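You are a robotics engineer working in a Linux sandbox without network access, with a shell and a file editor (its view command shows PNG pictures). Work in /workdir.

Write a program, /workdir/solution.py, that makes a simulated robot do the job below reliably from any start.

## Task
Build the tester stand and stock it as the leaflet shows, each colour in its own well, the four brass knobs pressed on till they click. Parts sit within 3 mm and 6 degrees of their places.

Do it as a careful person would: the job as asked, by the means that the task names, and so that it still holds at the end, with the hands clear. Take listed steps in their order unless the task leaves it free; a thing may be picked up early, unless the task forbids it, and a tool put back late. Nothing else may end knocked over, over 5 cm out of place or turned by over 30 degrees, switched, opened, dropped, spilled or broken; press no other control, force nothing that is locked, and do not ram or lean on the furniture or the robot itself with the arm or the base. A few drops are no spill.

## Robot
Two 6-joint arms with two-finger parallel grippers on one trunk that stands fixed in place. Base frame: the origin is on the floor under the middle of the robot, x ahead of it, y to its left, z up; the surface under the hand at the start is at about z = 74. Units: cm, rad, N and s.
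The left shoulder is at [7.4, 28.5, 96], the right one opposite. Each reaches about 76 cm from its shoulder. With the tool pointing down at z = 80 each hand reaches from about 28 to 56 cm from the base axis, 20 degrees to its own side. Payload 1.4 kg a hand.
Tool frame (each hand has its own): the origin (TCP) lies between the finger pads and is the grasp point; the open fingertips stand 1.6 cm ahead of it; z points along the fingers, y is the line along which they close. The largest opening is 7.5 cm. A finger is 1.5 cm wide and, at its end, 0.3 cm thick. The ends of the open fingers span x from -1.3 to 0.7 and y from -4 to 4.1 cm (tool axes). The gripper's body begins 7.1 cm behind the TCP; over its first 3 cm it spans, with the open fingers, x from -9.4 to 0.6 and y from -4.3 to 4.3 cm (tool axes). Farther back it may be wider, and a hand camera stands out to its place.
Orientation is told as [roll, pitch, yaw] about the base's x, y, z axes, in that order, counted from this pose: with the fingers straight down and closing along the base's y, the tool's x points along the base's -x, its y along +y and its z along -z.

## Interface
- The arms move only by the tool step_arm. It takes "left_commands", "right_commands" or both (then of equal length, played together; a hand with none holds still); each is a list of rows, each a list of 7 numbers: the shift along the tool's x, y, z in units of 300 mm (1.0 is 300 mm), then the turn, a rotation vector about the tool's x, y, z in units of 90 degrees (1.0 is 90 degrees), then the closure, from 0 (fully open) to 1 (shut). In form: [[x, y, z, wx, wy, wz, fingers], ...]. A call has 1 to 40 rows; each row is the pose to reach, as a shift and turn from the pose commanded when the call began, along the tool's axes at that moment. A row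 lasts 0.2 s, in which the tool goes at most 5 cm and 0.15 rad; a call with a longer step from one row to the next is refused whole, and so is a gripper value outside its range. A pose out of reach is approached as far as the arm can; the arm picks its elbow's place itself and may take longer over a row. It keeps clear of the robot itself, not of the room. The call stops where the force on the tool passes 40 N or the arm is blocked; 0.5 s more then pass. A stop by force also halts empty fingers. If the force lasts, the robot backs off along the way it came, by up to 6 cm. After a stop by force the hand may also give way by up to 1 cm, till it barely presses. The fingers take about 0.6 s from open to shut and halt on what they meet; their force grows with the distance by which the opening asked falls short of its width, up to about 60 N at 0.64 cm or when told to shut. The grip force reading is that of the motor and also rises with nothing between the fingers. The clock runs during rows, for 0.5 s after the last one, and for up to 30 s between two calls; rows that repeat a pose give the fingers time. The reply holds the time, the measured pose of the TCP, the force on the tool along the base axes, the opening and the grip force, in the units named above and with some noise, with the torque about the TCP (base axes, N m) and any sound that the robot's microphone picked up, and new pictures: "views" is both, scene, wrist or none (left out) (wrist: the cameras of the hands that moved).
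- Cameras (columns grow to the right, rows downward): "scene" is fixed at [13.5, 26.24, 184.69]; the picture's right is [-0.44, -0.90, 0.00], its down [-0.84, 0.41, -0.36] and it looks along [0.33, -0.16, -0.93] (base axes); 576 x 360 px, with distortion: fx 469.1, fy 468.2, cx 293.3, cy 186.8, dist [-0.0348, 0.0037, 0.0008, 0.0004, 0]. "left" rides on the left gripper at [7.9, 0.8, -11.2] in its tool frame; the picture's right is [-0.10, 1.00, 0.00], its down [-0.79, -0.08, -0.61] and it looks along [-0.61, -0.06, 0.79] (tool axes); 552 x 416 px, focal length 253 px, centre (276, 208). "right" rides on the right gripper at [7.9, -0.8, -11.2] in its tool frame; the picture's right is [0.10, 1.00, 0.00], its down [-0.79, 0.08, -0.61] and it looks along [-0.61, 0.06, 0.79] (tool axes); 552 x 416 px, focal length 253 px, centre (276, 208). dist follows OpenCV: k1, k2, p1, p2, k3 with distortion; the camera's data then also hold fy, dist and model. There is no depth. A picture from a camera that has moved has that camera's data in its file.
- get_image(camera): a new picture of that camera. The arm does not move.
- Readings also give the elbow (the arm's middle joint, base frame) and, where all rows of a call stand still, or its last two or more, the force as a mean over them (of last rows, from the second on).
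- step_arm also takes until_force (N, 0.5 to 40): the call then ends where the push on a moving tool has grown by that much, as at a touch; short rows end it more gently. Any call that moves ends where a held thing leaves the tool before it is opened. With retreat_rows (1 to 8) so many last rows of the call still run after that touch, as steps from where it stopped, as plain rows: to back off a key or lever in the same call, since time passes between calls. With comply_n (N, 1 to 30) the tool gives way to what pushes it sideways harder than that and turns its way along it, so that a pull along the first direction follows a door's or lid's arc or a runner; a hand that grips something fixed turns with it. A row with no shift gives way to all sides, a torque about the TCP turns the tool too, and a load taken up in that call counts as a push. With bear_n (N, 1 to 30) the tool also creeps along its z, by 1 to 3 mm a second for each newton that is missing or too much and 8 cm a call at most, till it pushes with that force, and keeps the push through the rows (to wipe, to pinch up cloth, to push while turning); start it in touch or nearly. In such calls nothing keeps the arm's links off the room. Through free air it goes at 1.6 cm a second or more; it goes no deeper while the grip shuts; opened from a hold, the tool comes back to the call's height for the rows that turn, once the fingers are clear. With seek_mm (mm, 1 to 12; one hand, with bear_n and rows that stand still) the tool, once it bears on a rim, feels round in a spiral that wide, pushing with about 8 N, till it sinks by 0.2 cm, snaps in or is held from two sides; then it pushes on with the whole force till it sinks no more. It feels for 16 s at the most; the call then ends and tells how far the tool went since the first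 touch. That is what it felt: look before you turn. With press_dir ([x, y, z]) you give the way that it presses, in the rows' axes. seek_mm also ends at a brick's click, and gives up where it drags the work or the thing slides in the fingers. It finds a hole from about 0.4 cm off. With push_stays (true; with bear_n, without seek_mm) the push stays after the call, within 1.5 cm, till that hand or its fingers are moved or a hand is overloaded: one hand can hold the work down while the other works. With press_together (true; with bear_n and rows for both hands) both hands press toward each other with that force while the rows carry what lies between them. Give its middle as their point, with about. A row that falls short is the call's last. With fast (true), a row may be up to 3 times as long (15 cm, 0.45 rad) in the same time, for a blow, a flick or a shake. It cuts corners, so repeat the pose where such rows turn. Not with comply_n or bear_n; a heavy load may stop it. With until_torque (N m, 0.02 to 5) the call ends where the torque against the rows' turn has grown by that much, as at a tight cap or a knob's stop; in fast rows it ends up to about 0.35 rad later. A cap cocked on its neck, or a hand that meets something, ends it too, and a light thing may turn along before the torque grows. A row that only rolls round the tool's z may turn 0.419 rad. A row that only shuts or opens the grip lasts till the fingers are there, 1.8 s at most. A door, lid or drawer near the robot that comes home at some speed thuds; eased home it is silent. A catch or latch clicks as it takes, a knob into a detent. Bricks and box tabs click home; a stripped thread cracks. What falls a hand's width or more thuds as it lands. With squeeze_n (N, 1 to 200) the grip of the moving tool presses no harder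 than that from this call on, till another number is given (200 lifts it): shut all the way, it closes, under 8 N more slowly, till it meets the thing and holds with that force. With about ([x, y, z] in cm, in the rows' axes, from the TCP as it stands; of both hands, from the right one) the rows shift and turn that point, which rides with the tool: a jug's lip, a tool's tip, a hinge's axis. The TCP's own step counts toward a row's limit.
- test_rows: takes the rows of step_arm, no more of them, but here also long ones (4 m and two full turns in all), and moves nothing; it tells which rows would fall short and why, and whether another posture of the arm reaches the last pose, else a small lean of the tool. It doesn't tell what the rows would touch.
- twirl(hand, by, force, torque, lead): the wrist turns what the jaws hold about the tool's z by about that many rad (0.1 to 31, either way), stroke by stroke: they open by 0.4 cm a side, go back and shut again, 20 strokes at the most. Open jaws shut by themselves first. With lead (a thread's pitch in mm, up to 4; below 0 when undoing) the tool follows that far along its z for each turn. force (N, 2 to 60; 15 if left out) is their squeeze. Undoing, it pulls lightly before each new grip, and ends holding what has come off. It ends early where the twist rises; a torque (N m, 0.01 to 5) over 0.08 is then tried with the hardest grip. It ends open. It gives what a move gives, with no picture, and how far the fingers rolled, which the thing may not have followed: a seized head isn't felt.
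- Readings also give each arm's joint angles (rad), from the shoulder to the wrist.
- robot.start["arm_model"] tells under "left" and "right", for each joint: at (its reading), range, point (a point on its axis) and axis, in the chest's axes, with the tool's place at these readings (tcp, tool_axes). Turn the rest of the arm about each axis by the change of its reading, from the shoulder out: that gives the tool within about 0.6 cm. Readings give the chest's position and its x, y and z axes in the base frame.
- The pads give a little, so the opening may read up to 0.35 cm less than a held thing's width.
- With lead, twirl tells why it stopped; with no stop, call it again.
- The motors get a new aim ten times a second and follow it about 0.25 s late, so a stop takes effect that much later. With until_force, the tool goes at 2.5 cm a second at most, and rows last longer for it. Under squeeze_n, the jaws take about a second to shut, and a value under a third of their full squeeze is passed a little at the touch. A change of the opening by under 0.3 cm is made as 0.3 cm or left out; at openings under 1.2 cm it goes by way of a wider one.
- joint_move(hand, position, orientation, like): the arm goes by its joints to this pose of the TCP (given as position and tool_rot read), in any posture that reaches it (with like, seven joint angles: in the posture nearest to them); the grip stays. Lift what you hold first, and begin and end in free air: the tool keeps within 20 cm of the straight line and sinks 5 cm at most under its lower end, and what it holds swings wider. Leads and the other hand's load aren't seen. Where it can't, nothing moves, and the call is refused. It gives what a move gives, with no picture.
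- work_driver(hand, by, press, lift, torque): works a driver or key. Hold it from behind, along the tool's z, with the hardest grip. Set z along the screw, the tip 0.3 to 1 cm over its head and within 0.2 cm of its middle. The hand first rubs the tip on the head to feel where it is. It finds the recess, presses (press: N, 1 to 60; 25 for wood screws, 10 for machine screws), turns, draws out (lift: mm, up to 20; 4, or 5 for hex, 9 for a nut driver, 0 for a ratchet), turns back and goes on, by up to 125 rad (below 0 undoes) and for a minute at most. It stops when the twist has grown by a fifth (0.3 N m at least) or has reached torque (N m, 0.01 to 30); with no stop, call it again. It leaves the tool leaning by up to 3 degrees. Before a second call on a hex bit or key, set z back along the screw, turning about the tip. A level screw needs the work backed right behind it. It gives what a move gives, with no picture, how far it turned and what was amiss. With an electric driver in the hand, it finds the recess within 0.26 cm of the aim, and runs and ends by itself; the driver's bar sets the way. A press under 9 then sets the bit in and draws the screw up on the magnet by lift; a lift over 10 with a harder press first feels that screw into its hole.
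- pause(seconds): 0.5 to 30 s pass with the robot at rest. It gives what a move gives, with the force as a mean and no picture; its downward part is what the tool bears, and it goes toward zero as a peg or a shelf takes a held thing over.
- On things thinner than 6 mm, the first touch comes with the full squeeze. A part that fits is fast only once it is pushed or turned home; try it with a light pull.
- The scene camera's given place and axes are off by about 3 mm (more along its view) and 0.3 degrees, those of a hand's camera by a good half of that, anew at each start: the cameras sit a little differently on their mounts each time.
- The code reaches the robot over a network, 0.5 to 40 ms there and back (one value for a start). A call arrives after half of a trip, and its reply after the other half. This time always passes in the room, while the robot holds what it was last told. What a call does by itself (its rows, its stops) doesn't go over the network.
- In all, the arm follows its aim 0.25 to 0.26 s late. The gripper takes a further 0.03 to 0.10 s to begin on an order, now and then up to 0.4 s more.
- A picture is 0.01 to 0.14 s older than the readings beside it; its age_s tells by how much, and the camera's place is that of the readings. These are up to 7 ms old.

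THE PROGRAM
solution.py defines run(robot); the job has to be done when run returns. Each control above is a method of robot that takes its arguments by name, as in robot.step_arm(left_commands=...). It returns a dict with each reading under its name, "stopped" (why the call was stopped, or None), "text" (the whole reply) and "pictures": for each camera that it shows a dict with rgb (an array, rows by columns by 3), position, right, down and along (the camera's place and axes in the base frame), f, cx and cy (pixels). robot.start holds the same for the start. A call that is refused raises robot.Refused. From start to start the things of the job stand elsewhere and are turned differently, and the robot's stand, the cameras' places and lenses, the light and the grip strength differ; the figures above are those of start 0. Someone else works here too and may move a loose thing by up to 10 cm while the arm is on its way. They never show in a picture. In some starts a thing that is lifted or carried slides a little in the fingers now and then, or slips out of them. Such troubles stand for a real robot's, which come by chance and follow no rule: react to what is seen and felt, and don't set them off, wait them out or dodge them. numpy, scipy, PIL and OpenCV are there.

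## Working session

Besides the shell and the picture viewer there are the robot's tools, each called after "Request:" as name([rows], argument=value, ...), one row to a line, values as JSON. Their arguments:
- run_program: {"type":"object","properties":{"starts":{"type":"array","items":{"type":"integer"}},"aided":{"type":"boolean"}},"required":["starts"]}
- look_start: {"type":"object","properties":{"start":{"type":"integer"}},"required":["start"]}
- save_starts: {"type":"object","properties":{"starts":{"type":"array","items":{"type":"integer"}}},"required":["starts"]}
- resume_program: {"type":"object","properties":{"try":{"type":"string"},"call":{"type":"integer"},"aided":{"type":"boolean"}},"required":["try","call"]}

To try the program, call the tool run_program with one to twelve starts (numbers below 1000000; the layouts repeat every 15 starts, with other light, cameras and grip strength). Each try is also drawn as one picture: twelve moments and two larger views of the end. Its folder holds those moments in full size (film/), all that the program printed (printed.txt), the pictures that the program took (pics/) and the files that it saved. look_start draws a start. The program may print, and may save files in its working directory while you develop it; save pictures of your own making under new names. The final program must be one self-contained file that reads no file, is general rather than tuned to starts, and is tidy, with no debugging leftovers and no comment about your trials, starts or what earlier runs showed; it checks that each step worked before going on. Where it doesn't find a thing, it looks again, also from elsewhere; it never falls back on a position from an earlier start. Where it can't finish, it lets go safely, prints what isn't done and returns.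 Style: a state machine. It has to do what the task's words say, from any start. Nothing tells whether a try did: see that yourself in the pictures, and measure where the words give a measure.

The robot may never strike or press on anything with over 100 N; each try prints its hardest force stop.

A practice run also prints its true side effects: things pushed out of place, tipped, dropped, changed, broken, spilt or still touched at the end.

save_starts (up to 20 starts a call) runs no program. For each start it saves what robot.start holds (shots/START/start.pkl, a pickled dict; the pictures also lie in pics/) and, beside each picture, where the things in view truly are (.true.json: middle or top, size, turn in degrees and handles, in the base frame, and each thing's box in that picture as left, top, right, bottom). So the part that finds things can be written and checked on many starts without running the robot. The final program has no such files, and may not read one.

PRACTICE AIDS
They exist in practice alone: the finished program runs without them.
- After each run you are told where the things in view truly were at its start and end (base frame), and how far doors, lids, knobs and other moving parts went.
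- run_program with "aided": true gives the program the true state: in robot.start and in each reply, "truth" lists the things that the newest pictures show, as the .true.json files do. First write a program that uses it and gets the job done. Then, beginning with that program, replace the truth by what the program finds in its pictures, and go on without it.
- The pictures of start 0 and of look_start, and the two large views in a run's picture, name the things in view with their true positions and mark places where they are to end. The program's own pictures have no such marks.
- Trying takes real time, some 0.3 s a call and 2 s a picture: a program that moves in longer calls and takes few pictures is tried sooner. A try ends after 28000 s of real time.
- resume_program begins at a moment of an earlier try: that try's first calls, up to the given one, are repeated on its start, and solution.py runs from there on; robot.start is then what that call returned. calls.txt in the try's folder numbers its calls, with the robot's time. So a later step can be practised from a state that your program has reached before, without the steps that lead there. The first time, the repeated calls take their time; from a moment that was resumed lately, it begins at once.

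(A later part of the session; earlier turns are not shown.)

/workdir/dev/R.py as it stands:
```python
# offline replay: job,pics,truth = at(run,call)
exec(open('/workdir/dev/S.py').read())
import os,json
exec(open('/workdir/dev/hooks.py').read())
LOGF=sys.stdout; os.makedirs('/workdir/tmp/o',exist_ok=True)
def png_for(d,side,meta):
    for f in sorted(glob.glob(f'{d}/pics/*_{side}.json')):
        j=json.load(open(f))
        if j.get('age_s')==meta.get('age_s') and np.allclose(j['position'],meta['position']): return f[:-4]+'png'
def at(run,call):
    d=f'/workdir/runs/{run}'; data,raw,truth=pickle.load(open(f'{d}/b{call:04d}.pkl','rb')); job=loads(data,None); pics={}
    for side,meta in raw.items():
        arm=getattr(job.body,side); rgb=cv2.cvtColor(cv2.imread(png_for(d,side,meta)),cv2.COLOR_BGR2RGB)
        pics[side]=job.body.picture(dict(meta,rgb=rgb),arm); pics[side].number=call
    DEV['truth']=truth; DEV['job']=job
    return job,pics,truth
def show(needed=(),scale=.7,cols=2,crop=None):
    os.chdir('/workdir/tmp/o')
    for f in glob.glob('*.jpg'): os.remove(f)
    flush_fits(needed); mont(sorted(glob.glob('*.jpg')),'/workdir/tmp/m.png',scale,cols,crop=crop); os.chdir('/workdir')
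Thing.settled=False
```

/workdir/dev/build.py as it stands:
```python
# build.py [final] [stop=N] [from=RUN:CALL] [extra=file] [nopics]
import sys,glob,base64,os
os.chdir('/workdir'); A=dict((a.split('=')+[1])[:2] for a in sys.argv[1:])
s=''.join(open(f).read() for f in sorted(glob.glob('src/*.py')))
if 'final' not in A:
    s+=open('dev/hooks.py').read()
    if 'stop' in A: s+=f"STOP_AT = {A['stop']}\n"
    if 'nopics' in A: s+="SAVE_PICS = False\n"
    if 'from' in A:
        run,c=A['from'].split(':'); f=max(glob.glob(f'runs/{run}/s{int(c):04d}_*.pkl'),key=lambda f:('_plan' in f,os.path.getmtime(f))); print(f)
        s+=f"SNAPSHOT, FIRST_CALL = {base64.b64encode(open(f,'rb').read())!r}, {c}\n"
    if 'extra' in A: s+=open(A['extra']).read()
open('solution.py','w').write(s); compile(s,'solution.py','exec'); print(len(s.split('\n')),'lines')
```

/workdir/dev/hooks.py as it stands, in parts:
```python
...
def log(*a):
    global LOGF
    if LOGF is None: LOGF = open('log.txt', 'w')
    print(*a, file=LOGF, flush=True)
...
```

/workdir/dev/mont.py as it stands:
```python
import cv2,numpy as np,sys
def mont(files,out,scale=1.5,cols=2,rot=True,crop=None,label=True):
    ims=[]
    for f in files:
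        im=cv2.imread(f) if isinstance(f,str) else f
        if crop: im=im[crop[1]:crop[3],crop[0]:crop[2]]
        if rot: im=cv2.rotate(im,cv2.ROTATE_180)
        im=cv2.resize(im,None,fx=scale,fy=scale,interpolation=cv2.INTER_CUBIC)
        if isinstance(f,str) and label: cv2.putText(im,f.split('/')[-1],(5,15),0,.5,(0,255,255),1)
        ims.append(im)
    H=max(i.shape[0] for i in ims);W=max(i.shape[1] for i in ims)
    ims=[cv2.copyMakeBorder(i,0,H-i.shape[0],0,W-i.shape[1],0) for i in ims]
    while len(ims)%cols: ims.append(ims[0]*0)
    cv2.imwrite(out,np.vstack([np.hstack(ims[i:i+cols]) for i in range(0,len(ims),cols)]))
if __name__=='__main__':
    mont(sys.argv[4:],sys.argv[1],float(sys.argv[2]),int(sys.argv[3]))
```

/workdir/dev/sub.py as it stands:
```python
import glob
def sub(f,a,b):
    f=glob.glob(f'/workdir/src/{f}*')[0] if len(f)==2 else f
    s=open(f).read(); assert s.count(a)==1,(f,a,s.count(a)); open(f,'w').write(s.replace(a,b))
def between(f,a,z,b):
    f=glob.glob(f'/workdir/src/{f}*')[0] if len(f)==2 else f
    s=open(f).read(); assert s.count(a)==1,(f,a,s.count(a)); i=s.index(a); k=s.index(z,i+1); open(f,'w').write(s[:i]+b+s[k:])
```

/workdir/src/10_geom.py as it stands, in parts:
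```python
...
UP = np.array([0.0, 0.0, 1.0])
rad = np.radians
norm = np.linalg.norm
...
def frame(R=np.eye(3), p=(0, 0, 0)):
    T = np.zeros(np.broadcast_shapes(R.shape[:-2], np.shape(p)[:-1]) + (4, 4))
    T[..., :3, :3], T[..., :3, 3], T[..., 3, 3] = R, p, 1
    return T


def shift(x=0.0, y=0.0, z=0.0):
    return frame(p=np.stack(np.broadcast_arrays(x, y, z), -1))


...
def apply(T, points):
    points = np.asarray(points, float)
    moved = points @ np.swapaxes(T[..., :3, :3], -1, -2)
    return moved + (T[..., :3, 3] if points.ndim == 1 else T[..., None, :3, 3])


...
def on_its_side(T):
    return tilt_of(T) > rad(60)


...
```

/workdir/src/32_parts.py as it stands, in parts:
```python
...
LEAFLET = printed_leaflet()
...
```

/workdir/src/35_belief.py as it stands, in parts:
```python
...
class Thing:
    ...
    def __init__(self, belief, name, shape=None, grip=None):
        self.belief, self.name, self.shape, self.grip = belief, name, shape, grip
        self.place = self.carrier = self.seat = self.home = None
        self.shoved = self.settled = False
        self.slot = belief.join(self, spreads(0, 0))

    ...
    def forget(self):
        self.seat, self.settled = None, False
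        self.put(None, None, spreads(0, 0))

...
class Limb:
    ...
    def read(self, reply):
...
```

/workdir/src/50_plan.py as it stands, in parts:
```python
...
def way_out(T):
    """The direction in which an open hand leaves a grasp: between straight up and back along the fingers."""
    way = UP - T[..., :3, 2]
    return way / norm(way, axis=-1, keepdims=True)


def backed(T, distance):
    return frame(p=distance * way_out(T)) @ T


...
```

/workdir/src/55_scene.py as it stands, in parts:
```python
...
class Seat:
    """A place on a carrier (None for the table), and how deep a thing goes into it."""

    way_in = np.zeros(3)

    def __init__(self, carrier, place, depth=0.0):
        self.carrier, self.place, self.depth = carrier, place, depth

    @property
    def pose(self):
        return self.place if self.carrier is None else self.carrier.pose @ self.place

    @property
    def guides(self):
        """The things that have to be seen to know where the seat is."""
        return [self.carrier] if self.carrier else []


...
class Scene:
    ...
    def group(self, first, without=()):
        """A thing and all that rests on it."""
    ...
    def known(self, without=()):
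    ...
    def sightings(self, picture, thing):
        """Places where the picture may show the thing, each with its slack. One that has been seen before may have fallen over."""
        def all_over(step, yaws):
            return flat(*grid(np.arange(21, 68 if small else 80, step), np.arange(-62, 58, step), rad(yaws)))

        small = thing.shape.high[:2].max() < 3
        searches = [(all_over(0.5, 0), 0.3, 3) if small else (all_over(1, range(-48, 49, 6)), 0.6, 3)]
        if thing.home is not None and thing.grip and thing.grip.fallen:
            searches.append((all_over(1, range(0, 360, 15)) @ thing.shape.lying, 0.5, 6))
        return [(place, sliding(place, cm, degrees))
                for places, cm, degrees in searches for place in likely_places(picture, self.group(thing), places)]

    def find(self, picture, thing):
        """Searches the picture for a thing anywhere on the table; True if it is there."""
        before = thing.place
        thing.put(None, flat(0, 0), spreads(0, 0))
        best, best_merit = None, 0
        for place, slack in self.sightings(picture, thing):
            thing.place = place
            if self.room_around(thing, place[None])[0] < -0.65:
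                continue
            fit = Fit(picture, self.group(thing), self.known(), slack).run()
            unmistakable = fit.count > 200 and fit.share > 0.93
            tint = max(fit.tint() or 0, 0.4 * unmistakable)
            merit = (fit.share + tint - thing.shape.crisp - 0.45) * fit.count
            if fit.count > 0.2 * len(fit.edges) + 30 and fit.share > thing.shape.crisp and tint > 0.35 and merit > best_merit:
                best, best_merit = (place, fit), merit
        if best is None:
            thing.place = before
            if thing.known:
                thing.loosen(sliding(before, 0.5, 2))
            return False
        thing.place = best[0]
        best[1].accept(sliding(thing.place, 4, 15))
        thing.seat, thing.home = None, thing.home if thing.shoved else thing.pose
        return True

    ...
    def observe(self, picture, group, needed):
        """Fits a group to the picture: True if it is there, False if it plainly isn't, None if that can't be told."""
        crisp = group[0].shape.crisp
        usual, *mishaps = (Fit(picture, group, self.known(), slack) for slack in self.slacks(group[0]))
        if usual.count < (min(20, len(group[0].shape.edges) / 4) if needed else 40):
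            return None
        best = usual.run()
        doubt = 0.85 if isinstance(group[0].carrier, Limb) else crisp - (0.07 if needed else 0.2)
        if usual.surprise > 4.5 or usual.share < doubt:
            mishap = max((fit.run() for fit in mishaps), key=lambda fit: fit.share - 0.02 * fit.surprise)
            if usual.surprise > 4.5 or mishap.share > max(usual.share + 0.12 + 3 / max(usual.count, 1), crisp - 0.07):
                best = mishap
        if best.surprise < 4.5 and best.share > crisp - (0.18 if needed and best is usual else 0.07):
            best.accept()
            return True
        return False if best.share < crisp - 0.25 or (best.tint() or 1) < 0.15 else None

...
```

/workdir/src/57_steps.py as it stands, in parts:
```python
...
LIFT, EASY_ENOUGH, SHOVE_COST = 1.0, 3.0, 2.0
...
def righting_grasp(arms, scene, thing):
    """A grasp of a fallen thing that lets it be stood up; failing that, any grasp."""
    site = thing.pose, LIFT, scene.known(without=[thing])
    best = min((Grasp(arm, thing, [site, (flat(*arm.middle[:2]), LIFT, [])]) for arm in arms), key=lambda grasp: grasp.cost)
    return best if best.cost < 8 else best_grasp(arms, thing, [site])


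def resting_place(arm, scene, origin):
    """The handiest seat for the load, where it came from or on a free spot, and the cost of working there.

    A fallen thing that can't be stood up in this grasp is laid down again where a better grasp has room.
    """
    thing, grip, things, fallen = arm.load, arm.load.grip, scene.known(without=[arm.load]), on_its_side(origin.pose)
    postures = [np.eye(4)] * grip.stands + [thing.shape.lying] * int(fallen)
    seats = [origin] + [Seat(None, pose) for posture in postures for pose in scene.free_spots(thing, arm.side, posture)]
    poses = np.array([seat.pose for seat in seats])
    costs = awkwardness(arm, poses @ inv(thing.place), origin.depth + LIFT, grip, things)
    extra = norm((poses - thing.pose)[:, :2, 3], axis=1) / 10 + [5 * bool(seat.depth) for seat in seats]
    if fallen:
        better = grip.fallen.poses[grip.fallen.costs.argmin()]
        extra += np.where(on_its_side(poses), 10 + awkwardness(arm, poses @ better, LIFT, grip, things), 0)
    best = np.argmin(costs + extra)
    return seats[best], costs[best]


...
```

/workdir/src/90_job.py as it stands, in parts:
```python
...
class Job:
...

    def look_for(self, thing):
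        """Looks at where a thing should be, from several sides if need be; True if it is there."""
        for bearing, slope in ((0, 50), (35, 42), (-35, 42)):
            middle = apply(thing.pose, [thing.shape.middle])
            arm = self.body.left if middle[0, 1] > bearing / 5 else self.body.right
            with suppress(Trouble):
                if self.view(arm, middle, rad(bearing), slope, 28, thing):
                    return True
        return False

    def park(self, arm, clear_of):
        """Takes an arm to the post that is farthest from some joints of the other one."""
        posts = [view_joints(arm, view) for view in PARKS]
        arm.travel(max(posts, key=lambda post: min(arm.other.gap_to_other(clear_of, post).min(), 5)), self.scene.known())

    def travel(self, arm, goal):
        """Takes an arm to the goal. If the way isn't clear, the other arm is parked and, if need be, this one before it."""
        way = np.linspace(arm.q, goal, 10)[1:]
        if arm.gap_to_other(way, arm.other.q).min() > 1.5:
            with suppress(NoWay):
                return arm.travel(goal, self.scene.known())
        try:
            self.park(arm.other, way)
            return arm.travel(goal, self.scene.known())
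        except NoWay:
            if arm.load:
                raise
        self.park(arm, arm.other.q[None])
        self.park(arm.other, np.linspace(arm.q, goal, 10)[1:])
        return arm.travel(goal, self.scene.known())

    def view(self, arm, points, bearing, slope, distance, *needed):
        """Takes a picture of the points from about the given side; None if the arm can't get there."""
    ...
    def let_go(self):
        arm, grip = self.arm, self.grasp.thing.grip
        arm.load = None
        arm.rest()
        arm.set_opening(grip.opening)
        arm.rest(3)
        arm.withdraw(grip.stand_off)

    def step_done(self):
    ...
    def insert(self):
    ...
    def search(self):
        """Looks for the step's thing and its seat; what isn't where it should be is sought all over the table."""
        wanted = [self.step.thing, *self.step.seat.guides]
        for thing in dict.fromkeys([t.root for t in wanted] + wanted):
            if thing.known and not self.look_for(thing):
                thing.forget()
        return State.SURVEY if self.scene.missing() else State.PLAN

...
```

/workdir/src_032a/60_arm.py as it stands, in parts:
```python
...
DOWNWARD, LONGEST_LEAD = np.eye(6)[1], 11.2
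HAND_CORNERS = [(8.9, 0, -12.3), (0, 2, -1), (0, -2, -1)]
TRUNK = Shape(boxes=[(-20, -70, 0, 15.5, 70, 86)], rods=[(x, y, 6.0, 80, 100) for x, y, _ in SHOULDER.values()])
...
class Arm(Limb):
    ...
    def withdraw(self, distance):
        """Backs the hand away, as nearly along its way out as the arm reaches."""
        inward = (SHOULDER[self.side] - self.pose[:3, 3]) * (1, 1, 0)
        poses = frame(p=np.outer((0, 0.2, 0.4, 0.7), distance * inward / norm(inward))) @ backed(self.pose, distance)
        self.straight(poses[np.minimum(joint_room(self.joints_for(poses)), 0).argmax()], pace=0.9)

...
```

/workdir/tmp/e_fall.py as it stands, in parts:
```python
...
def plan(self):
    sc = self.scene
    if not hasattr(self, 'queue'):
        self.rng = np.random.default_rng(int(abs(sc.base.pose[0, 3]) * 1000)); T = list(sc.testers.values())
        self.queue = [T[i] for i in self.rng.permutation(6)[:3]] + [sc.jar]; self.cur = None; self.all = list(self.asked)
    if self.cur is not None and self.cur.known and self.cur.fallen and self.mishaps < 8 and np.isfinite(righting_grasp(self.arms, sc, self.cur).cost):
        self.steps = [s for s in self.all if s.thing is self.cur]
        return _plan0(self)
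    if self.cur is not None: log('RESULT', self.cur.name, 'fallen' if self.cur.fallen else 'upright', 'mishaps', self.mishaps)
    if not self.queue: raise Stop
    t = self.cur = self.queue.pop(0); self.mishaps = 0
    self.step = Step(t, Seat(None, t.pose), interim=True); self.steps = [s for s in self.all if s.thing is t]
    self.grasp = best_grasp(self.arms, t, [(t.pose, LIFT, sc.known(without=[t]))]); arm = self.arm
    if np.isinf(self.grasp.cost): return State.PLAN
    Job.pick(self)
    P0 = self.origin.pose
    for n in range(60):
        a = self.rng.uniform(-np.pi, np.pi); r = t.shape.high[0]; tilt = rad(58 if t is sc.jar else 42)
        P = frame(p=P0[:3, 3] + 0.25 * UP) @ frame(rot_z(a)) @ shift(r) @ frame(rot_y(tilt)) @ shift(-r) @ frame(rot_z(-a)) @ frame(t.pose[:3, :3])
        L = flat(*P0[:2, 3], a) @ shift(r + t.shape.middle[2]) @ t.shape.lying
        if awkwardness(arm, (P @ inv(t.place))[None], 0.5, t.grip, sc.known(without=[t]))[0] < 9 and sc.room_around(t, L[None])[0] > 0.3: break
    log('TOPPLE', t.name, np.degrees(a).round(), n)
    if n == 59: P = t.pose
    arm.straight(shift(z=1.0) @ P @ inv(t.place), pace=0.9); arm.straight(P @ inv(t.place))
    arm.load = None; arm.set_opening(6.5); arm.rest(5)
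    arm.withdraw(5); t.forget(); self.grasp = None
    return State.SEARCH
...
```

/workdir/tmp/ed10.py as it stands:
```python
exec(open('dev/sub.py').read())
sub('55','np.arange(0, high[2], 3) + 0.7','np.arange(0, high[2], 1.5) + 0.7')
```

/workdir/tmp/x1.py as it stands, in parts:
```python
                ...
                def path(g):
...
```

```bash
cd /workdir && cat > tmp/ed11.py <<'E'
exec(open('dev/sub.py').read())
sub('55','''            merit = (fit.share''','''            if thing.fallen:  # Its colours show less truly, so its edges have to be the plainer.
                tint = 0.45 * (tint > 0.18 and fit.share > 0.74 and fit.count > 75)
            merit = (fit.share''')
sub('55','''        if best.surprise < 4.5 and best.share > crisp - (0.18 if needed and best is usual else 0.07):
''','''        if best.surprise < 4.5 and best.share > crisp - (0.18 if needed and best is usual and not group[0].may_fall else 0.07):
''')
sub('55','if thing.home is not None and thing.grip and thing.grip.fallen:','if thing.may_fall and thing.home is not None:')
sub('35','''    @property
    def fallen(self):
''','''    @property
    def may_fall(self):
        return self.carrier is None and bool(self.grip and self.grip.fallen)

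    @property
    def fallen(self):
''')
sub('35','self.place = self.carrier = self.seat = self.home = None','self.place = self.carrier = self.seat = self.home = self.last_seen = None')
sub('35','''        self.seat, self.settled = None, False
''','''        self.seat, self.settled, self.last_seen = None, False, self.pose if self.known else self.last_seen
''')
sub('57','site = thing.pose, LIFT, scene.known(without=[thing])','site = shift(z=-0.55) @ thing.pose, LIFT, scene.known(without=[thing])')
sub('57','on_its_side(poses), 10 + awk','on_its_side(poses), 4 + awk')
sub('60','HAND_CORNERS = [(8.9, 0, -12.3), (0, 2, -1), (0, -2, -1)]','HAND_CORNERS = [(8.9, 0, -12.3), (0, 2, -1), (0, -2, -1), (-8, 3, -8), (-8, -3, -8)]')
sub('60','''        poses = frame(p=np.outer((0, 0.2, 0.4, 0.7), distance * inward / norm(inward))) @ backed(self.pose, distance)
''','''        ways = [way_out(self.pose) + share * inward / norm(inward) for share in (0, 0.2, 0.4, 0.7)] + [UP]
        poses = frame(p=distance * np.array(ways)) @ self.pose
''')
sub('90','''        arm.withdraw(grip.stand_off)
''','''        with suppress(NoWay):
            arm.withdraw(grip.stand_off)
''')
between('90','''    def look_for(self''','''    def park(''','''    def look_for(self, thing):
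        """Looks from several sides at where a thing should be or, if it is lost, was last seen; True if it is there."""
        lost = not thing.known
        middle = thing.last_seen[None, :3, 3] if lost else apply(thing.pose, [thing.shape.middle])
        for bearing, slope in ((0, 50), (35, 42), (-35, 42)):
            arm = self.body.left if middle[0, 1] > bearing / 5 else self.body.right
            with suppress(Trouble):
                picture = self.view(arm, middle, rad(bearing), slope, 28, *([] if lost else [thing]))
                if picture and (not lost or self.scene.find(picture, thing)):
                    return True
        return False

''')
sub('90','''            if thing.known and not self.look_for(thing):
''','''            if (thing.known or thing.carrier is None) and not self.look_for(thing):
''')
sub('tmp/e_fall.py',"if self.cur is not None: log('RESULT', self.cur.name, 'fallen' if self.cur.fallen else 'upright', 'mishaps', self.mishaps)","if self.cur is not None: log('RESULT', self.cur.name, 'lost' if not self.cur.known else 'fallen' if self.cur.fallen else 'upright', 'mishaps', self.mishaps)")
sub('tmp/e_fall.py',"self.rng.permutation(6)[:3]] + [sc.jar]","self.rng.permutation(6)[:4]]; self.queue.insert(1, sc.jar)")
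sub('tmp/e_fall.py',"self.mishaps < 8","self.mishaps < 5")
E
python3 tmp/ed11.py; echo "Thing.last_seen=None" >> dev/R.py; python3 dev/build.py extra=tmp/e_fall.py; cat > dev/F.sh <<'E'
for d in /workdir/runs/$1_start*; do echo "--- $d"; grep -E "^== |TOPPLE|RESULT|seat \[|cost |Error" $d/log.txt | grep -vE "CALIB|LEAFLET|PLAN|ALIGN|INSERT|RELEASE|SEARCH|CARRY|PICK|PUT_BACK" | sed -E 's/^== (c[0-9]+) t[0-9]+ ([A-Z_]+) [a-z ]*\([0-9]+\)/\1 \2/; s/^ +//; s/pinch \[[^]]*\] //; s/ cpu.*//; s/RECOVER TROUBLE/!/; s/ tester//' | cut -c1-70 | tr '\n' '|' | cut -c1-2000; echo; done
E
```

```text
2387 lines
```

Request:
run_program(starts=[41,43,47,49,50], aided=true)

```text
start 41: the program ran to its end; ended at 663 s after 280 calls; force stops 0; side effects: none; picture: runs/033_start41/film.png
truly, at the start (base frame, cm): tester stand base middle [51.4, -8.1, 75.2], turned -94.0 degrees; stepped side panel middle [66.8, 18.0, 80.2], turned -87.0 degrees; stepped side panel middle [67.1, 12.5, 80.2], turned -87.0 degrees; plain shelf middle [31.0, 23.4, 74.7], turned -107.0 degrees; slotted shelf middle [49.6, 26.6, 74.7], turned -87.0 degrees; name board middle [64.7, 28.2, 80.6], turned -87.0 degrees; pink tester middle [46.4, -35.6, 78.1], turned 120.0 degrees; purple tester middle [36.9, -30.2, 78.1], turned -89.0 degrees; red tester middle [50.3, -46.6, 78.1], turned 180.0 degrees; green tester middle [30.0, -31.1, 78.1], turned 16.0 degrees; orange tester middle [48.6, -29.1, 78.1], turned 81.0 degrees; blue tester middle [27.3, -23.1, 78.1], turned -3.0 degrees; blotter holder middle [62.9, -33.3, 78.8], turned -97.0 degrees; blotter holder middle [62.4, -37.8, 78.8], turned -97.0 degrees; blotter holder middle [61.8, -42.2, 78.8], turned -97.0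 degrees; blotter holder middle [61.3, -46.7, 78.8], turned -97.0 degrees
truly, at the end (base frame, cm): tester stand base middle [51.4, -8.1, 75.2], turned -94.0 degrees; stepped side panel middle [66.8, 18.0, 80.2], turned -87.0 degrees; stepped side panel middle [67.1, 12.5, 80.2], turned -87.0 degrees; plain shelf middle [31.0, 23.4, 74.7], turned -107.0 degrees; slotted shelf middle [49.6, 26.6, 74.7], turned -87.0 degrees; name board middle [64.7, 28.2, 80.6], turned -87.0 degrees; pink tester middle [43.4, -31.6, 75.5], turned 39.0 degrees; purple tester middle [36.9, -30.2, 78.1], turned -89.0 degrees; red tester middle [48.0, -41.6, 75.5], turned -160.0 degrees; green tester middle [32.4, -34.7, 78.1], turned 175.0 degrees; orange tester middle [35.2, -23.4, 78.1], turned 103.0 degrees; blue tester middle [27.3, -23.1, 78.1], turned -3.0 degrees; blotter holder middle [62.9, -33.3, 78.8], turned -97.0 degrees; blotter holder middle [62.4, -37.8, 78.8], turned -97.0 degrees; blotter holder middle [61.8, -42.2, 78.8], turned -97.0 degrees; blotter holder middle [61.3, -46.7, 78.8], turned -97.0 degrees
stopped for development

start 43: the program ran to its end; ended at 993 s after 348 calls; force stops 0; side effects: none; picture: runs/033_start43/film.png
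truly, at the start (base frame, cm): tester stand base middle [48.3, -9.6, 75.2], turned -92.0 degrees; stepped side panel middle [66.3, 19.4, 80.2], turned -69.0 degrees; stepped side panel middle [68.3, 14.3, 80.2], turned -69.0 degrees; plain shelf middle [37.5, 26.0, 74.7], turned -103.0 degrees; slotted shelf middle [49.1, 24.5, 74.7], turned -90.0 degrees; name board middle [61.2, 28.5, 80.6], turned -69.0 degrees; pink tester middle [49.0, -35.7, 78.1], turned 89.0 degrees; purple tester middle [30.2, -28.3, 78.1], turned -87.0 degrees; red tester middle [46.4, -40.9, 78.1], turned 169.0 degrees; green tester middle [32.6, -33.5, 78.1], turned -27.0 degrees; orange tester middle [50.0, -29.7, 78.1], turned 72.0 degrees; blue tester middle [40.6, -37.3, 78.1], turned -60.0 degrees; blotter holder middle [62.6, -31.8, 78.8], turned -99.0 degrees; blotter holder middle [62.0, -36.3, 78.8], turned -99.0 degrees; blotter holder middle [61.3, -40.7, 78.8], turned -99.0 degrees; blotter holder middle [60.6, -45.2, 78.8], turned -99.0 degrees
truly, at the end (base frame, cm): tester stand base middle [48.3, -9.6, 75.2], turned -92.0 degrees; stepped side panel middle [66.3, 19.4, 80.2], turned -69.0 degrees; stepped side panel middle [68.3, 14.3, 80.2], turned -69.0 degrees; plain shelf middle [37.5, 26.0, 74.7], turned -103.0 degrees; slotted shelf middle [49.1, 24.5, 74.7], turned -90.0 degrees; name board middle [61.2, 28.5, 80.6], turned -69.0 degrees; pink tester middle [48.9, -35.7, 78.1], turned 89.0 degrees; purple tester middle [33.3, 5.5, 78.1], turned -61.0 degrees; red tester middle [46.4, -40.9, 78.1], turned 169.0 degrees; green tester middle [35.4, -32.1, 78.1], turned 178.0 degrees; orange tester middle [49.9, -29.7, 78.1], turned 75.0 degrees; blue tester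 middle [44.8, -32.9, 75.5], turned -47.0 degrees; blotter holder middle [62.6, -31.8, 78.8], turned -99.0 degrees; blotter holder middle [62.0, -36.3, 78.8], turned -99.0 degrees; blotter holder middle [61.3, -40.7, 78.8], turned -99.0 degrees; blotter holder middle [60.6, -45.2, 78.8], turned -99.0 degrees
stopped for development

start 47: the program ran to its end; ended at 841 s after 354 calls; force stops 0; side effects: none; picture: runs/033_start47/film.png
truly, at the start (base frame, cm): tester stand base middle [46.2, 0.9, 75.2], turned -83.0 degrees; stepped side panel middle [63.9, 29.4, 80.2], turned -79.0 degrees; stepped side panel middle [65.0, 24.0, 80.2], turned -79.0 degrees; plain shelf middle [28.4, 34.0, 74.7], turned -118.0 degrees; slotted shelf middle [49.0, 36.6, 74.7], turned -90.0 degrees; name board middle [60.5, 39.2, 80.6], turned -79.0 degrees; pink tester middle [48.1, -25.4, 78.1], turned 112.0 degrees; purple tester middle [33.4, -20.3, 78.1], turned -86.0 degrees; red tester middle [51.2, -36.9, 78.1], turned -168.0 degrees; green tester middle [29.4, -32.5, 78.1], turned -13.0 degrees; orange tester middle [48.1, -19.2, 78.1], turned 75.0 degrees; blue tester middle [41.6, -22.1, 78.1], turned -40.0 degrees; blotter holder middle [61.4, -21.6, 78.8], turned -87.0 degrees; blotter holder middle [61.6, -26.1, 78.8], turned -87.0 degrees; blotter holder middle [61.9, -30.6, 78.8], turned -87.0 degrees; blotter holder middle [62.2, -35.1, 78.8], turned -87.0 degrees
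truly, at the end (base frame, cm): tester stand base middle [46.2, 0.9, 75.2], turned -83.0 degrees; stepped side panel middle [63.9, 29.4, 80.2], turned -79.0 degrees; stepped side panel middle [65.0, 24.0, 80.2], turned -79.0 degrees; plain shelf middle [28.4, 34.0, 74.7], turned -118.0 degrees; slotted shelf middle [49.0, 36.6, 74.7], turned -90.0 degrees; name board middle [60.5, 39.2, 80.6], turned -79.0 degrees; pink tester middle [47.7, -26.1, 78.1], turned -82.0 degrees; purple tester middle [29.8, -26.1, 75.5], turned 0.0 degrees; red tester middle [47.8, -35.2, 78.1], turned 138.0 degrees; green tester middle [30.1, -31.8, 78.1], turned -10.0 degrees; orange tester middle [30.3, 4.5, 78.1], turned 120.0 degrees; blue tester middle [41.6, -22.1, 78.1], turned -40.0 degrees; blotter holder middle [61.4, -21.6, 78.8], turned -87.0 degrees; blotter holder middle [61.6, -26.1, 78.8], turned -87.0 degrees; blotter holder middle [61.9, -30.6, 78.8], turned -87.0 degrees; blotter holder middle [62.2, -35.1, 78.8], turned -87.0 degrees
stopped for development

start 49: the program ran to its end; ended at 621 s after 250 calls; force stops 0; side effects: none; picture: runs/033_start49/film.png
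truly, at the start (base frame, cm): tester stand base middle [48.7, -2.8, 75.2], turned -83.0 degrees; stepped side panel middle [70.9, 24.3, 80.2], turned -71.0 degrees; stepped side panel middle [72.8, 19.1, 80.2], turned -71.0 degrees; plain shelf middle [39.9, 32.1, 74.7], turned -99.0 degrees; slotted shelf middle [51.3, 30.6, 74.7], turned -94.0 degrees; name board middle [66.1, 33.5, 80.6], turned -71.0 degrees; pink tester middle [34.8, -23.6, 78.1], turned 103.0 degrees; purple tester middle [39.9, -24.8, 78.1], turned -84.0 degrees; red tester middle [49.3, -32.7, 78.1], turned 173.0 degrees; green tester middle [31.2, -35.2, 78.1], turned -4.0 degrees; orange tester middle [51.5, -27.0, 78.1], turned 51.0 degrees; blue tester middle [37.8, -31.7, 78.1], turned -13.0 degrees; blotter holder middle [62.0, -27.1, 78.8], turned -86.0 degrees; blotter holder middle [62.3, -31.6, 78.8], turned -86.0 degrees; blotter holder middle [62.6, -36.1, 78.8], turned -86.0 degrees; blotter holder middle [62.9, -40.6, 78.8], turned -86.0 degrees
truly, at the end (base frame, cm): tester stand base middle [48.7, -2.8, 75.2], turned -83.0 degrees; stepped side panel middle [70.9, 24.3, 80.2], turned -71.0 degrees; stepped side panel middle [72.8, 19.1, 80.2], turned -71.0 degrees; plain shelf middle [39.9, 32.1, 74.7], turned -99.0 degrees; slotted shelf middle [51.3, 30.6, 74.7], turned -94.0 degrees; name board middle [66.1, 33.5, 80.6], turned -71.0 degrees; pink tester middle [34.8, -23.6, 78.1], turned 103.0 degrees; purple tester middle [45.2, -27.1, 78.1], turned 124.0 degrees; red tester middle [48.7, -41.1, 78.1], turned 2.0 degrees; green tester middle [31.2, -35.2, 78.1], turned -3.0 degrees; orange tester middle [32.8, -14.7, 78.1], turned 114.0 degrees; blue tester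 middle [39.0, -31.4, 78.1], turned -23.0 degrees; blotter holder middle [62.0, -27.1, 78.8], turned -86.0 degrees; blotter holder middle [62.3, -31.6, 78.8], turned -86.0 degrees; blotter holder middle [62.6, -36.1, 78.8], turned -86.0 degrees; blotter holder middle [62.9, -40.6, 78.8], turned -86.0 degrees
stopped for development

start 50: the program ran to its end; ended at 645 s after 251 calls; force stops 0; side effects: none; picture: runs/033_start50/film.png
truly, at the start (base frame, cm): tester stand base middle [52.6, -3.5, 75.2], turned -86.0 degrees; stepped side panel middle [68.7, 24.1, 80.2], turned -67.0 degrees; stepped side panel middle [70.9, 19.0, 80.2], turned -67.0 degrees; plain shelf middle [31.6, 19.2, 74.7], turned -93.0 degrees; slotted shelf middle [49.1, 28.6, 74.7], turned -89.0 degrees; name board middle [63.3, 32.9, 80.6], turned -67.0 degrees; pink tester middle [46.8, -30.1, 78.1], turned 127.0 degrees; purple tester middle [31.4, -20.6, 78.1], turned -100.0 degrees; red tester middle [47.6, -38.5, 78.1], turned 154.0 degrees; green tester middle [37.2, -24.4, 78.1], turned 22.0 degrees; orange tester middle [46.7, -24.3, 78.1], turned 66.0 degrees; blue tester middle [31.9, -31.6, 78.1], turned -19.0 degrees; blotter holder middle [62.6, -25.7, 78.8], turned -110.0 degrees; blotter holder middle [61.0, -29.9, 78.8], turned -110.0 degrees; blotter holder middle [59.5, -34.1, 78.8], turned -110.0 degrees; blotter holder middle [58.0, -38.3, 78.8], turned -110.0 degrees
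truly, at the end (base frame, cm): tester stand base middle [52.6, -3.5, 75.2], turned -86.0 degrees; stepped side panel middle [68.7, 24.1, 80.2], turned -67.0 degrees; stepped side panel middle [70.9, 19.0, 80.2], turned -67.0 degrees; plain shelf middle [31.6, 19.2, 74.7], turned -93.0 degrees; slotted shelf middle [49.1, 28.6, 74.7], turned -89.0 degrees; name board middle [63.3, 32.9, 80.6], turned -67.0 degrees; pink tester middle [42.8, -26.3, 75.5], turned 41.0 degrees; purple tester middle [31.4, -20.6, 78.1], turned -100.0 degrees; red tester middle [51.1, -43.7, 78.1], turned -36.0 degrees; green tester middle [35.7, -15.2, 78.1], turned -89.0 degrees; orange tester middle [38.9, -31.8, 78.1], turned -37.0 degrees; blue tester middle [31.9, -31.6, 78.1], turned -19.0 degrees; blotter holder middle [62.6, -25.7, 78.8], turned -110.0 degrees; blotter holder middle [61.0, -29.9, 78.8], turned -110.0 degrees; blotter holder middle [59.5, -34.1, 78.8], turned -110.0 degrees; blotter holder middle [58.0, -38.3, 78.8], turned -110.0 degrees
stopped for development
```

```bash
cd /workdir && bash dev/F.sh 033
```

```text
--- /workdir/runs/033_start41
c0 SURVEY|TOPPLE red 105.0 0|right cost 8.4 pitch 68|c53 ! the red isn't to be seen|right cost 8.0 pitch 68|c73 ! the red isn't to be seen|right cost 7.7 pitch 68|c88 ! the red isn't to be seen|right cost 7.5 pitch 68|c102 ! the red isn't to be seen|right cost 7.2 pitch 50|c111 ! the red isn't to be seen|RESULT red fallen mishaps 5|TOPPLE jar -120.0 0|right cost 1.7 pitch 50|seat [ 42. -44.  74.] lying False cost 0.4|RESULT jar upright mishaps 1|TOPPLE pink 127.0 11|RESULT pink fallen mishaps 0|TOPPLE green -76.0 1|right cost 3.3 pitch 50|seat [ 33. -35.  74.] lying False cost 0.8|RESULT green upright mishaps 1|TOPPLE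 orange -76.0 14|right cost 4.4 pitch 75|seat [ 36.   -24.1   75.57] lying True cost 0.2|right cost 3.4 pitch 50|seat [ 36. -23.  74.] lying False cost 1.2|RESULT orange upright mishaps 2|== end c280 t663|

--- /workdir/runs/033_start43
c0 SURVEY|TOPPLE blue 55.0 3|c46 SURVEY|RESULT blue fallen mishaps 0|TOPPLE jar -143.0 3|c71 SURVEY|c86 ! can't find the jar|c92 SURVEY|c107 ! can't find the jar|c113 SURVEY|c128 ! can't find the jar|c134 SURVEY|c149 ! can't find the jar|c155 SURVEY|c170 ! can't find the jar|c176 SURVEY|c191 ! can't find the jar|c197 SURVEY|c212 ! can't find the jar|c218 SURVEY|c233 ! can't find the jar|RESULT jar fallen mishaps 8|TOPPLE purple 69.0 0|left cost 7.0 pitch 50|seat [33.  5. 74.] lying False cost 0.5|RESULT purple upright mishaps 1|TOPPLE pink -125.0 59|RESULT pink upright mishaps 0|TOPPLE green 94.0 6|c308 ! the right arm fell short|c317 SURVEY|right cost 3.4 pitch 50|seat [ 36. -32.  74.] lying False cost 0.6|RESULT green upright mishaps 2|== end c348 t994|

--- /workdir/runs/033_start47
c0 SURVEY|TOPPLE purple -82.0 5|right cost 10.1 pitch 68|c55 ! the purple isn't to be seen|right cost 9.7 pitch 68|c89 ! the fingers didn't close on the purple|right cost 6.9 pitch 90|c109 ! the fingers didn't close on the purple|right cost 7.8 pitch 60|c127 ! the purple isn't to be seen|right cost 7.8 pitch 60|c144 ! the purple isn't to be seen|RESULT purple fallen mishaps 5|TOPPLE jar -89.0 2|c173 SURVEY|right cost 3.3 pitch 75|seat [ 49.25 -41.83  76.08] lying True cost 0.3|right cost 1.7 pitch 50|seat [ 48. -44.  74.] lying False cost 0.0|RESULT jar upright mishaps 2|TOPPLE red 127.0 0|right cost 6.3 pitch 45|seat [ 48. -35.  74.] lying False cost 0.5|RESULT red upright mishaps 1|TOPPLE pink -124.0 22|right cost 3.8 pitch 50|seat [ 48. -26.  74.] lying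 False cost 0.1|RESULT pink upright mishaps 1|TOPPLE orange 167.0 18|left cost 7.8 pitch 50|seat [30.  5. 74.] lying False cost 0.5|RESULT orange upright mishaps 1|== end c354 t841|

--- /workdir/runs/033_start49
c0 SURVEY|TOPPLE purple 118.0 13|right cost 3.4 pitch 50|seat [ 45. -26.  74.] lying False cost 0.2|RESULT purple upright mishaps 1|TOPPLE jar -128.0 2|c91 SURVEY|right cost 1.6 pitch 50|seat [ 39. -41.  74.] lying False cost 0.4|RESULT jar upright mishaps 1|TOPPLE red -127.0 8|right cost 7.8 pitch 68|seat [ 48. -41.  74.] lying False cost 1.2|RESULT red upright mishaps 1|TOPPLE blue 75.0 7|right cost 3.9 pitch 65|seat [ 39. -32.  74.] lying False cost 1.0|RESULT blue upright mishaps 1|TOPPLE orange -92.0 1|right cost 6.5 pitch 68|seat [ 33. -14.  74.] lying False cost 1.1|c229 ! the right arm fell short|RESULT orange upright mishaps 2|== end c250 t621|

--- /workdir/runs/033_start50
c0 SURVEY|TOPPLE orange -138.0 4|right cost 5.3 pitch 60|seat [ 39. -32.  74.] lying False cost 0.8|RESULT orange upright mishaps 1|TOPPLE jar -154.0 13|c79 SURVEY|c94 ! can't find the jar|c100 SURVEY|c115 ! can't find the jar|right cost 2.8 pitch 45|seat [ 42. -44.  74.] lying False cost 0.4|RESULT jar upright mishaps 3|TOPPLE red -93.0 10|c161 SURVEY|right cost 5.0 pitch 65|seat [ 51. -44.  74.] lying False cost 0.2|RESULT red upright mishaps 1|TOPPLE pink 130.0 14|RESULT pink fallen mishaps 0|TOPPLE green 89.0 11|right cost 3.5 pitch 55|seat [ 36. -14.  74.] lying False cost 0.5|RESULT green upright mishaps 1|== end c251 t645|
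```

```bash
cd /workdir && sed -n '/c4[0-9] t.*PICK red/,/c53 t.*RECOVER/p' runs/033_start41/log.txt | cut -c1-230 | tail -22; echo; sed -n '/TOPPLE purple/,/c109 t.*RECOVER/p' runs/033_start47/log.txt | grep -E "PICK|pic c|true|shut|miss|RECOV" | cut -c1-200; grep -h "out of reach" runs/033_*/log.txt | cut -c1-260
```

```text
   pic c41 r: ?purple  0.82/103/1.4
== c41 t114 PICK purple tester (1)
   pic c43 r: purple  0.67/52/1.8 [-0.3 -1.4  0.2 -0.6  0.  -0.1]
      true [-19.59 -25.     1.5 ] z[73.3, 77.6] yaw81 est [-19.53 -25.2    1.57] yaw15.7
   pic c55 r: !base 0.64/42/0.3; !purple  0.44/39/1.5 [ 0.3 -0.7  0.5 -0.2 -0.1  0.1]; !purple  0.63/46/2.2 [ 0.1 -1.5 12.8  1.  -0.   0. ]
      true [-19.59 -25.     1.5 ] z[73.3, 77.6] yaw81 est [-19.53 -25.2    1.57] yaw17.2
== c55 t142 RECOVER purple tester (1) TROUBLE the purple tester isn't to be seen
   pic c61 r: purple  0.62/130/0.8 [ 0.3 -0.1 -0.2  0.2  0.   0. ]
      true [-19.59 -25.     1.5 ] z[73.3, 77.6] yaw81 est [-19.51 -25.21   1.57] yaw19.3
   pic c63 l: plain s 0.96/275/0.9 [-1.2  0.3  0.8 -0.   0.1 -0. ]
      true [-13.63  35.02   0.7 ] z[74.0, 75.4] yaw-35 est [-13.81  34.92   0.7 ] yaw-35.2
== c63 t164 PICK purple tester (1)
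   pic c65 r: purple  0.58/48/2.9 [-0.1 -1.6  0.5 -0.1 -0.   0. ]
      true [-19.59 -25.     1.5 ] z[73.3, 77.6] yaw81 est [-19.57 -25.16   1.57] yaw11.1
   pic c77 r: !base 0.66/47/0.2; green t 0.68/68/3.6; purple  0.66/29/1.9 [ 0.2  0.7 -0.1 -0.2 -0.1  0.1]
      true [-19.59 -25.     1.5 ] z[73.3, 77.6] yaw81 est [-19.54 -25.17   1.57] yaw12.0
     miss 3.5 [-0.9 -2.2  4.8 -0.6  0.1 -0.8] h0.41
   pic c88 r: !base 0.67/45/0.9; green t 0.78/64/3.7; !blue te 0.51/85/2.4; purple  0.52/23/0.4 [-0.   0.2 -0.1  0.1  0.   0. ]
      true [-19.59 -25.     1.5 ] z[73.3, 77.6] yaw82 est [-19.53 -25.17   1.57] yaw11.7
     miss 3.3 [-1.6 -2.8  3.6 -0.8 -0.7 -0.3] h0.28
  c89 220.9 r shut.rest n6 dq[-1 -2 -2 23  1  3] p[ 29.18 -30.14  76.58] w2.55 F[2.0, -1.9, 7.2] 
== c89 t221 RECOVER purple tester (1) TROUBLE the fingers didn't close on the purple tester
   pic c95 r: !green t 0.33/84/0.7; purple  0.67/130/0.5 [ 0.1  0.4 -0.3  0.3  0.   0. ]
      true [-19.59 -25.     1.5 ] z[73.3, 77.6] yaw82 est [-19.52 -25.17   1.57] yaw14.7
   pic c97 l: plain s 0.95/274/0.5 [-0.5 -0.2  0.6  0.   0.1  0. ]
      true [-13.63  35.02   0.7 ] z[74.0, 75.4] yaw-35 est [-13.79  34.94   0.7 ] yaw-35.2
== c97 t241 PICK purple tester (1)
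   pic c99 r: purple  0.70/129/1.0 [-0.3 -0.7 -0.3 -0.1  0.3  0. ]
      true [-19.59 -25.     1.5 ] z[73.3, 77.6] yaw82 est [-19.52 -25.15   1.57] yaw21.8
   pic c108 r: green t 0.79/56/3.3; !purple  0.50/129/2.6 [-0.2  2.1 -0.2  0.5  0.1  0.1]; purple  0.73/129/0.6 [-0.3  3.5 -0.3 -0.   0.3  0. ]
      true [-19.59 -25.     1.5 ] z[73.3, 77.6] yaw82 est [-19.18 -25.16   1.57] yaw22.6
     miss 1.5 [-2.   0.7 -1.1  0.1 -1.5  0.4] h-0.10
  c109 266.0 r shut.rest n6 dq[-2  0  0  1 -2  0] p[ 30.26 -29.4   76.17] w2.86 F[1.2, -0.4, 1.5] 
== c109 t266 RECOVER purple tester (1) TROUBLE the fingers didn't close on the purple tester
  c308 897.1 r straight.follow n8 dq[ 47 -70 -64 192  -2  75] p[ 31.96 -26.26  84.44] w6.53 F[0.3, -0.7, -3.0]  right hand out of reach, approached as far as the arm can: row 5 (row 5: the arm would meet the other arm; short by 0.4 cm and 0.0 rad)
  c229 583.2 r travel.follow n40 dq[1295 -188  808   39 1303  963] p[ 28.13 -15.58  84.77] w1.66 F[1.2, -0.8, 2.3]  right hand out of reach, approached as far as the arm can: row 36 (row 36: the arm would meet the robot's body; short by 0.4 cm and 0.035 rad)
```

```bash
cd /workdir && grep -E "^== .*PICK red|pic c.*red|TROUBLE" runs/033_start41/log.txt | head -14 | cut -c1-190; cat > tmp/mm.py <<'E'
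import sys,glob
sys.path.insert(0,'/workdir/dev')
from mont import mont
F=[]
for a in sys.argv[3:]:
    run,n=a.split(':'); F+=sorted(glob.glob(f'/workdir/runs/{run}/o{int(n[:-1]):04d}{n[-1]}.jpg'))
mont(F,'/workdir/tmp/m.png',float(sys.argv[1]),int(sys.argv[2]))
E
python3 tmp/mm.py 0.45 3 033_start47:43r 033_start47:88r 033_start47:99r 033_start47:108r 033_start41:53r 033_start41:111r
```

```text
   pic c5 r: ?green t 0.78/120/1.7; ?orange  0.87/126/0.5; ?blue te 0.76/122/1.8; ?pink te 0.80/127/0.8; ?purple  0.75/122/3.3; ?red tes 0.82/107/3.4; ?jar 0.94/108/3.2
== c24 t76 PICK red tester (1)
   pic c26 r: red tes 0.73/123/1.4 [ 0.5  0.6 -0.3 -0.1 -0.1 -2.2]
   pic c30 r: red tes 0.79/124/0.1 [-0.1 -0.1  0.1 -0.1 -0.   0.1]
   pic c33 r: red tes 0.81/86/0.9 [ 0.4  0.2  0.3 -0.3  0.2  0. ]; !red tes 0.83/86/0.8 [ 0.3  0.1  0.2 -0.6  0.4 -0. ]; !red tes 0.80/86/1.0 [ 0.4  0.1  0.2 -0.5  0.4 -0. ]
   pic c39 r: ?red tes 0.82/122/1.1
== c39 t108 PICK red tester (1)
   pic c41 r: red tes 0.67/27/1.3 [-0.1  1.3  0.   0.7 -0.   0. ]
== c53 t141 RECOVER red tester (1) TROUBLE the red tester isn't to be seen
   pic c58 r: red tes 0.87/127/0.9 [ 0.2 -0.8  0.4 -0.6  0.  -0. ]
== c60 t159 PICK red tester (1)
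   pic c62 r: red tes 0.86/42/1.1 [ 0.  -0.7  0.  -0.2  0.  -0. ]
== c73 t188 RECOVER red tester (1) TROUBLE the red tester isn't to be seen
   pic c78 r: red tes 0.87/127/0.9 [ 0.5 -0.2  0.3 -0.3 -0.  -0. ]
```

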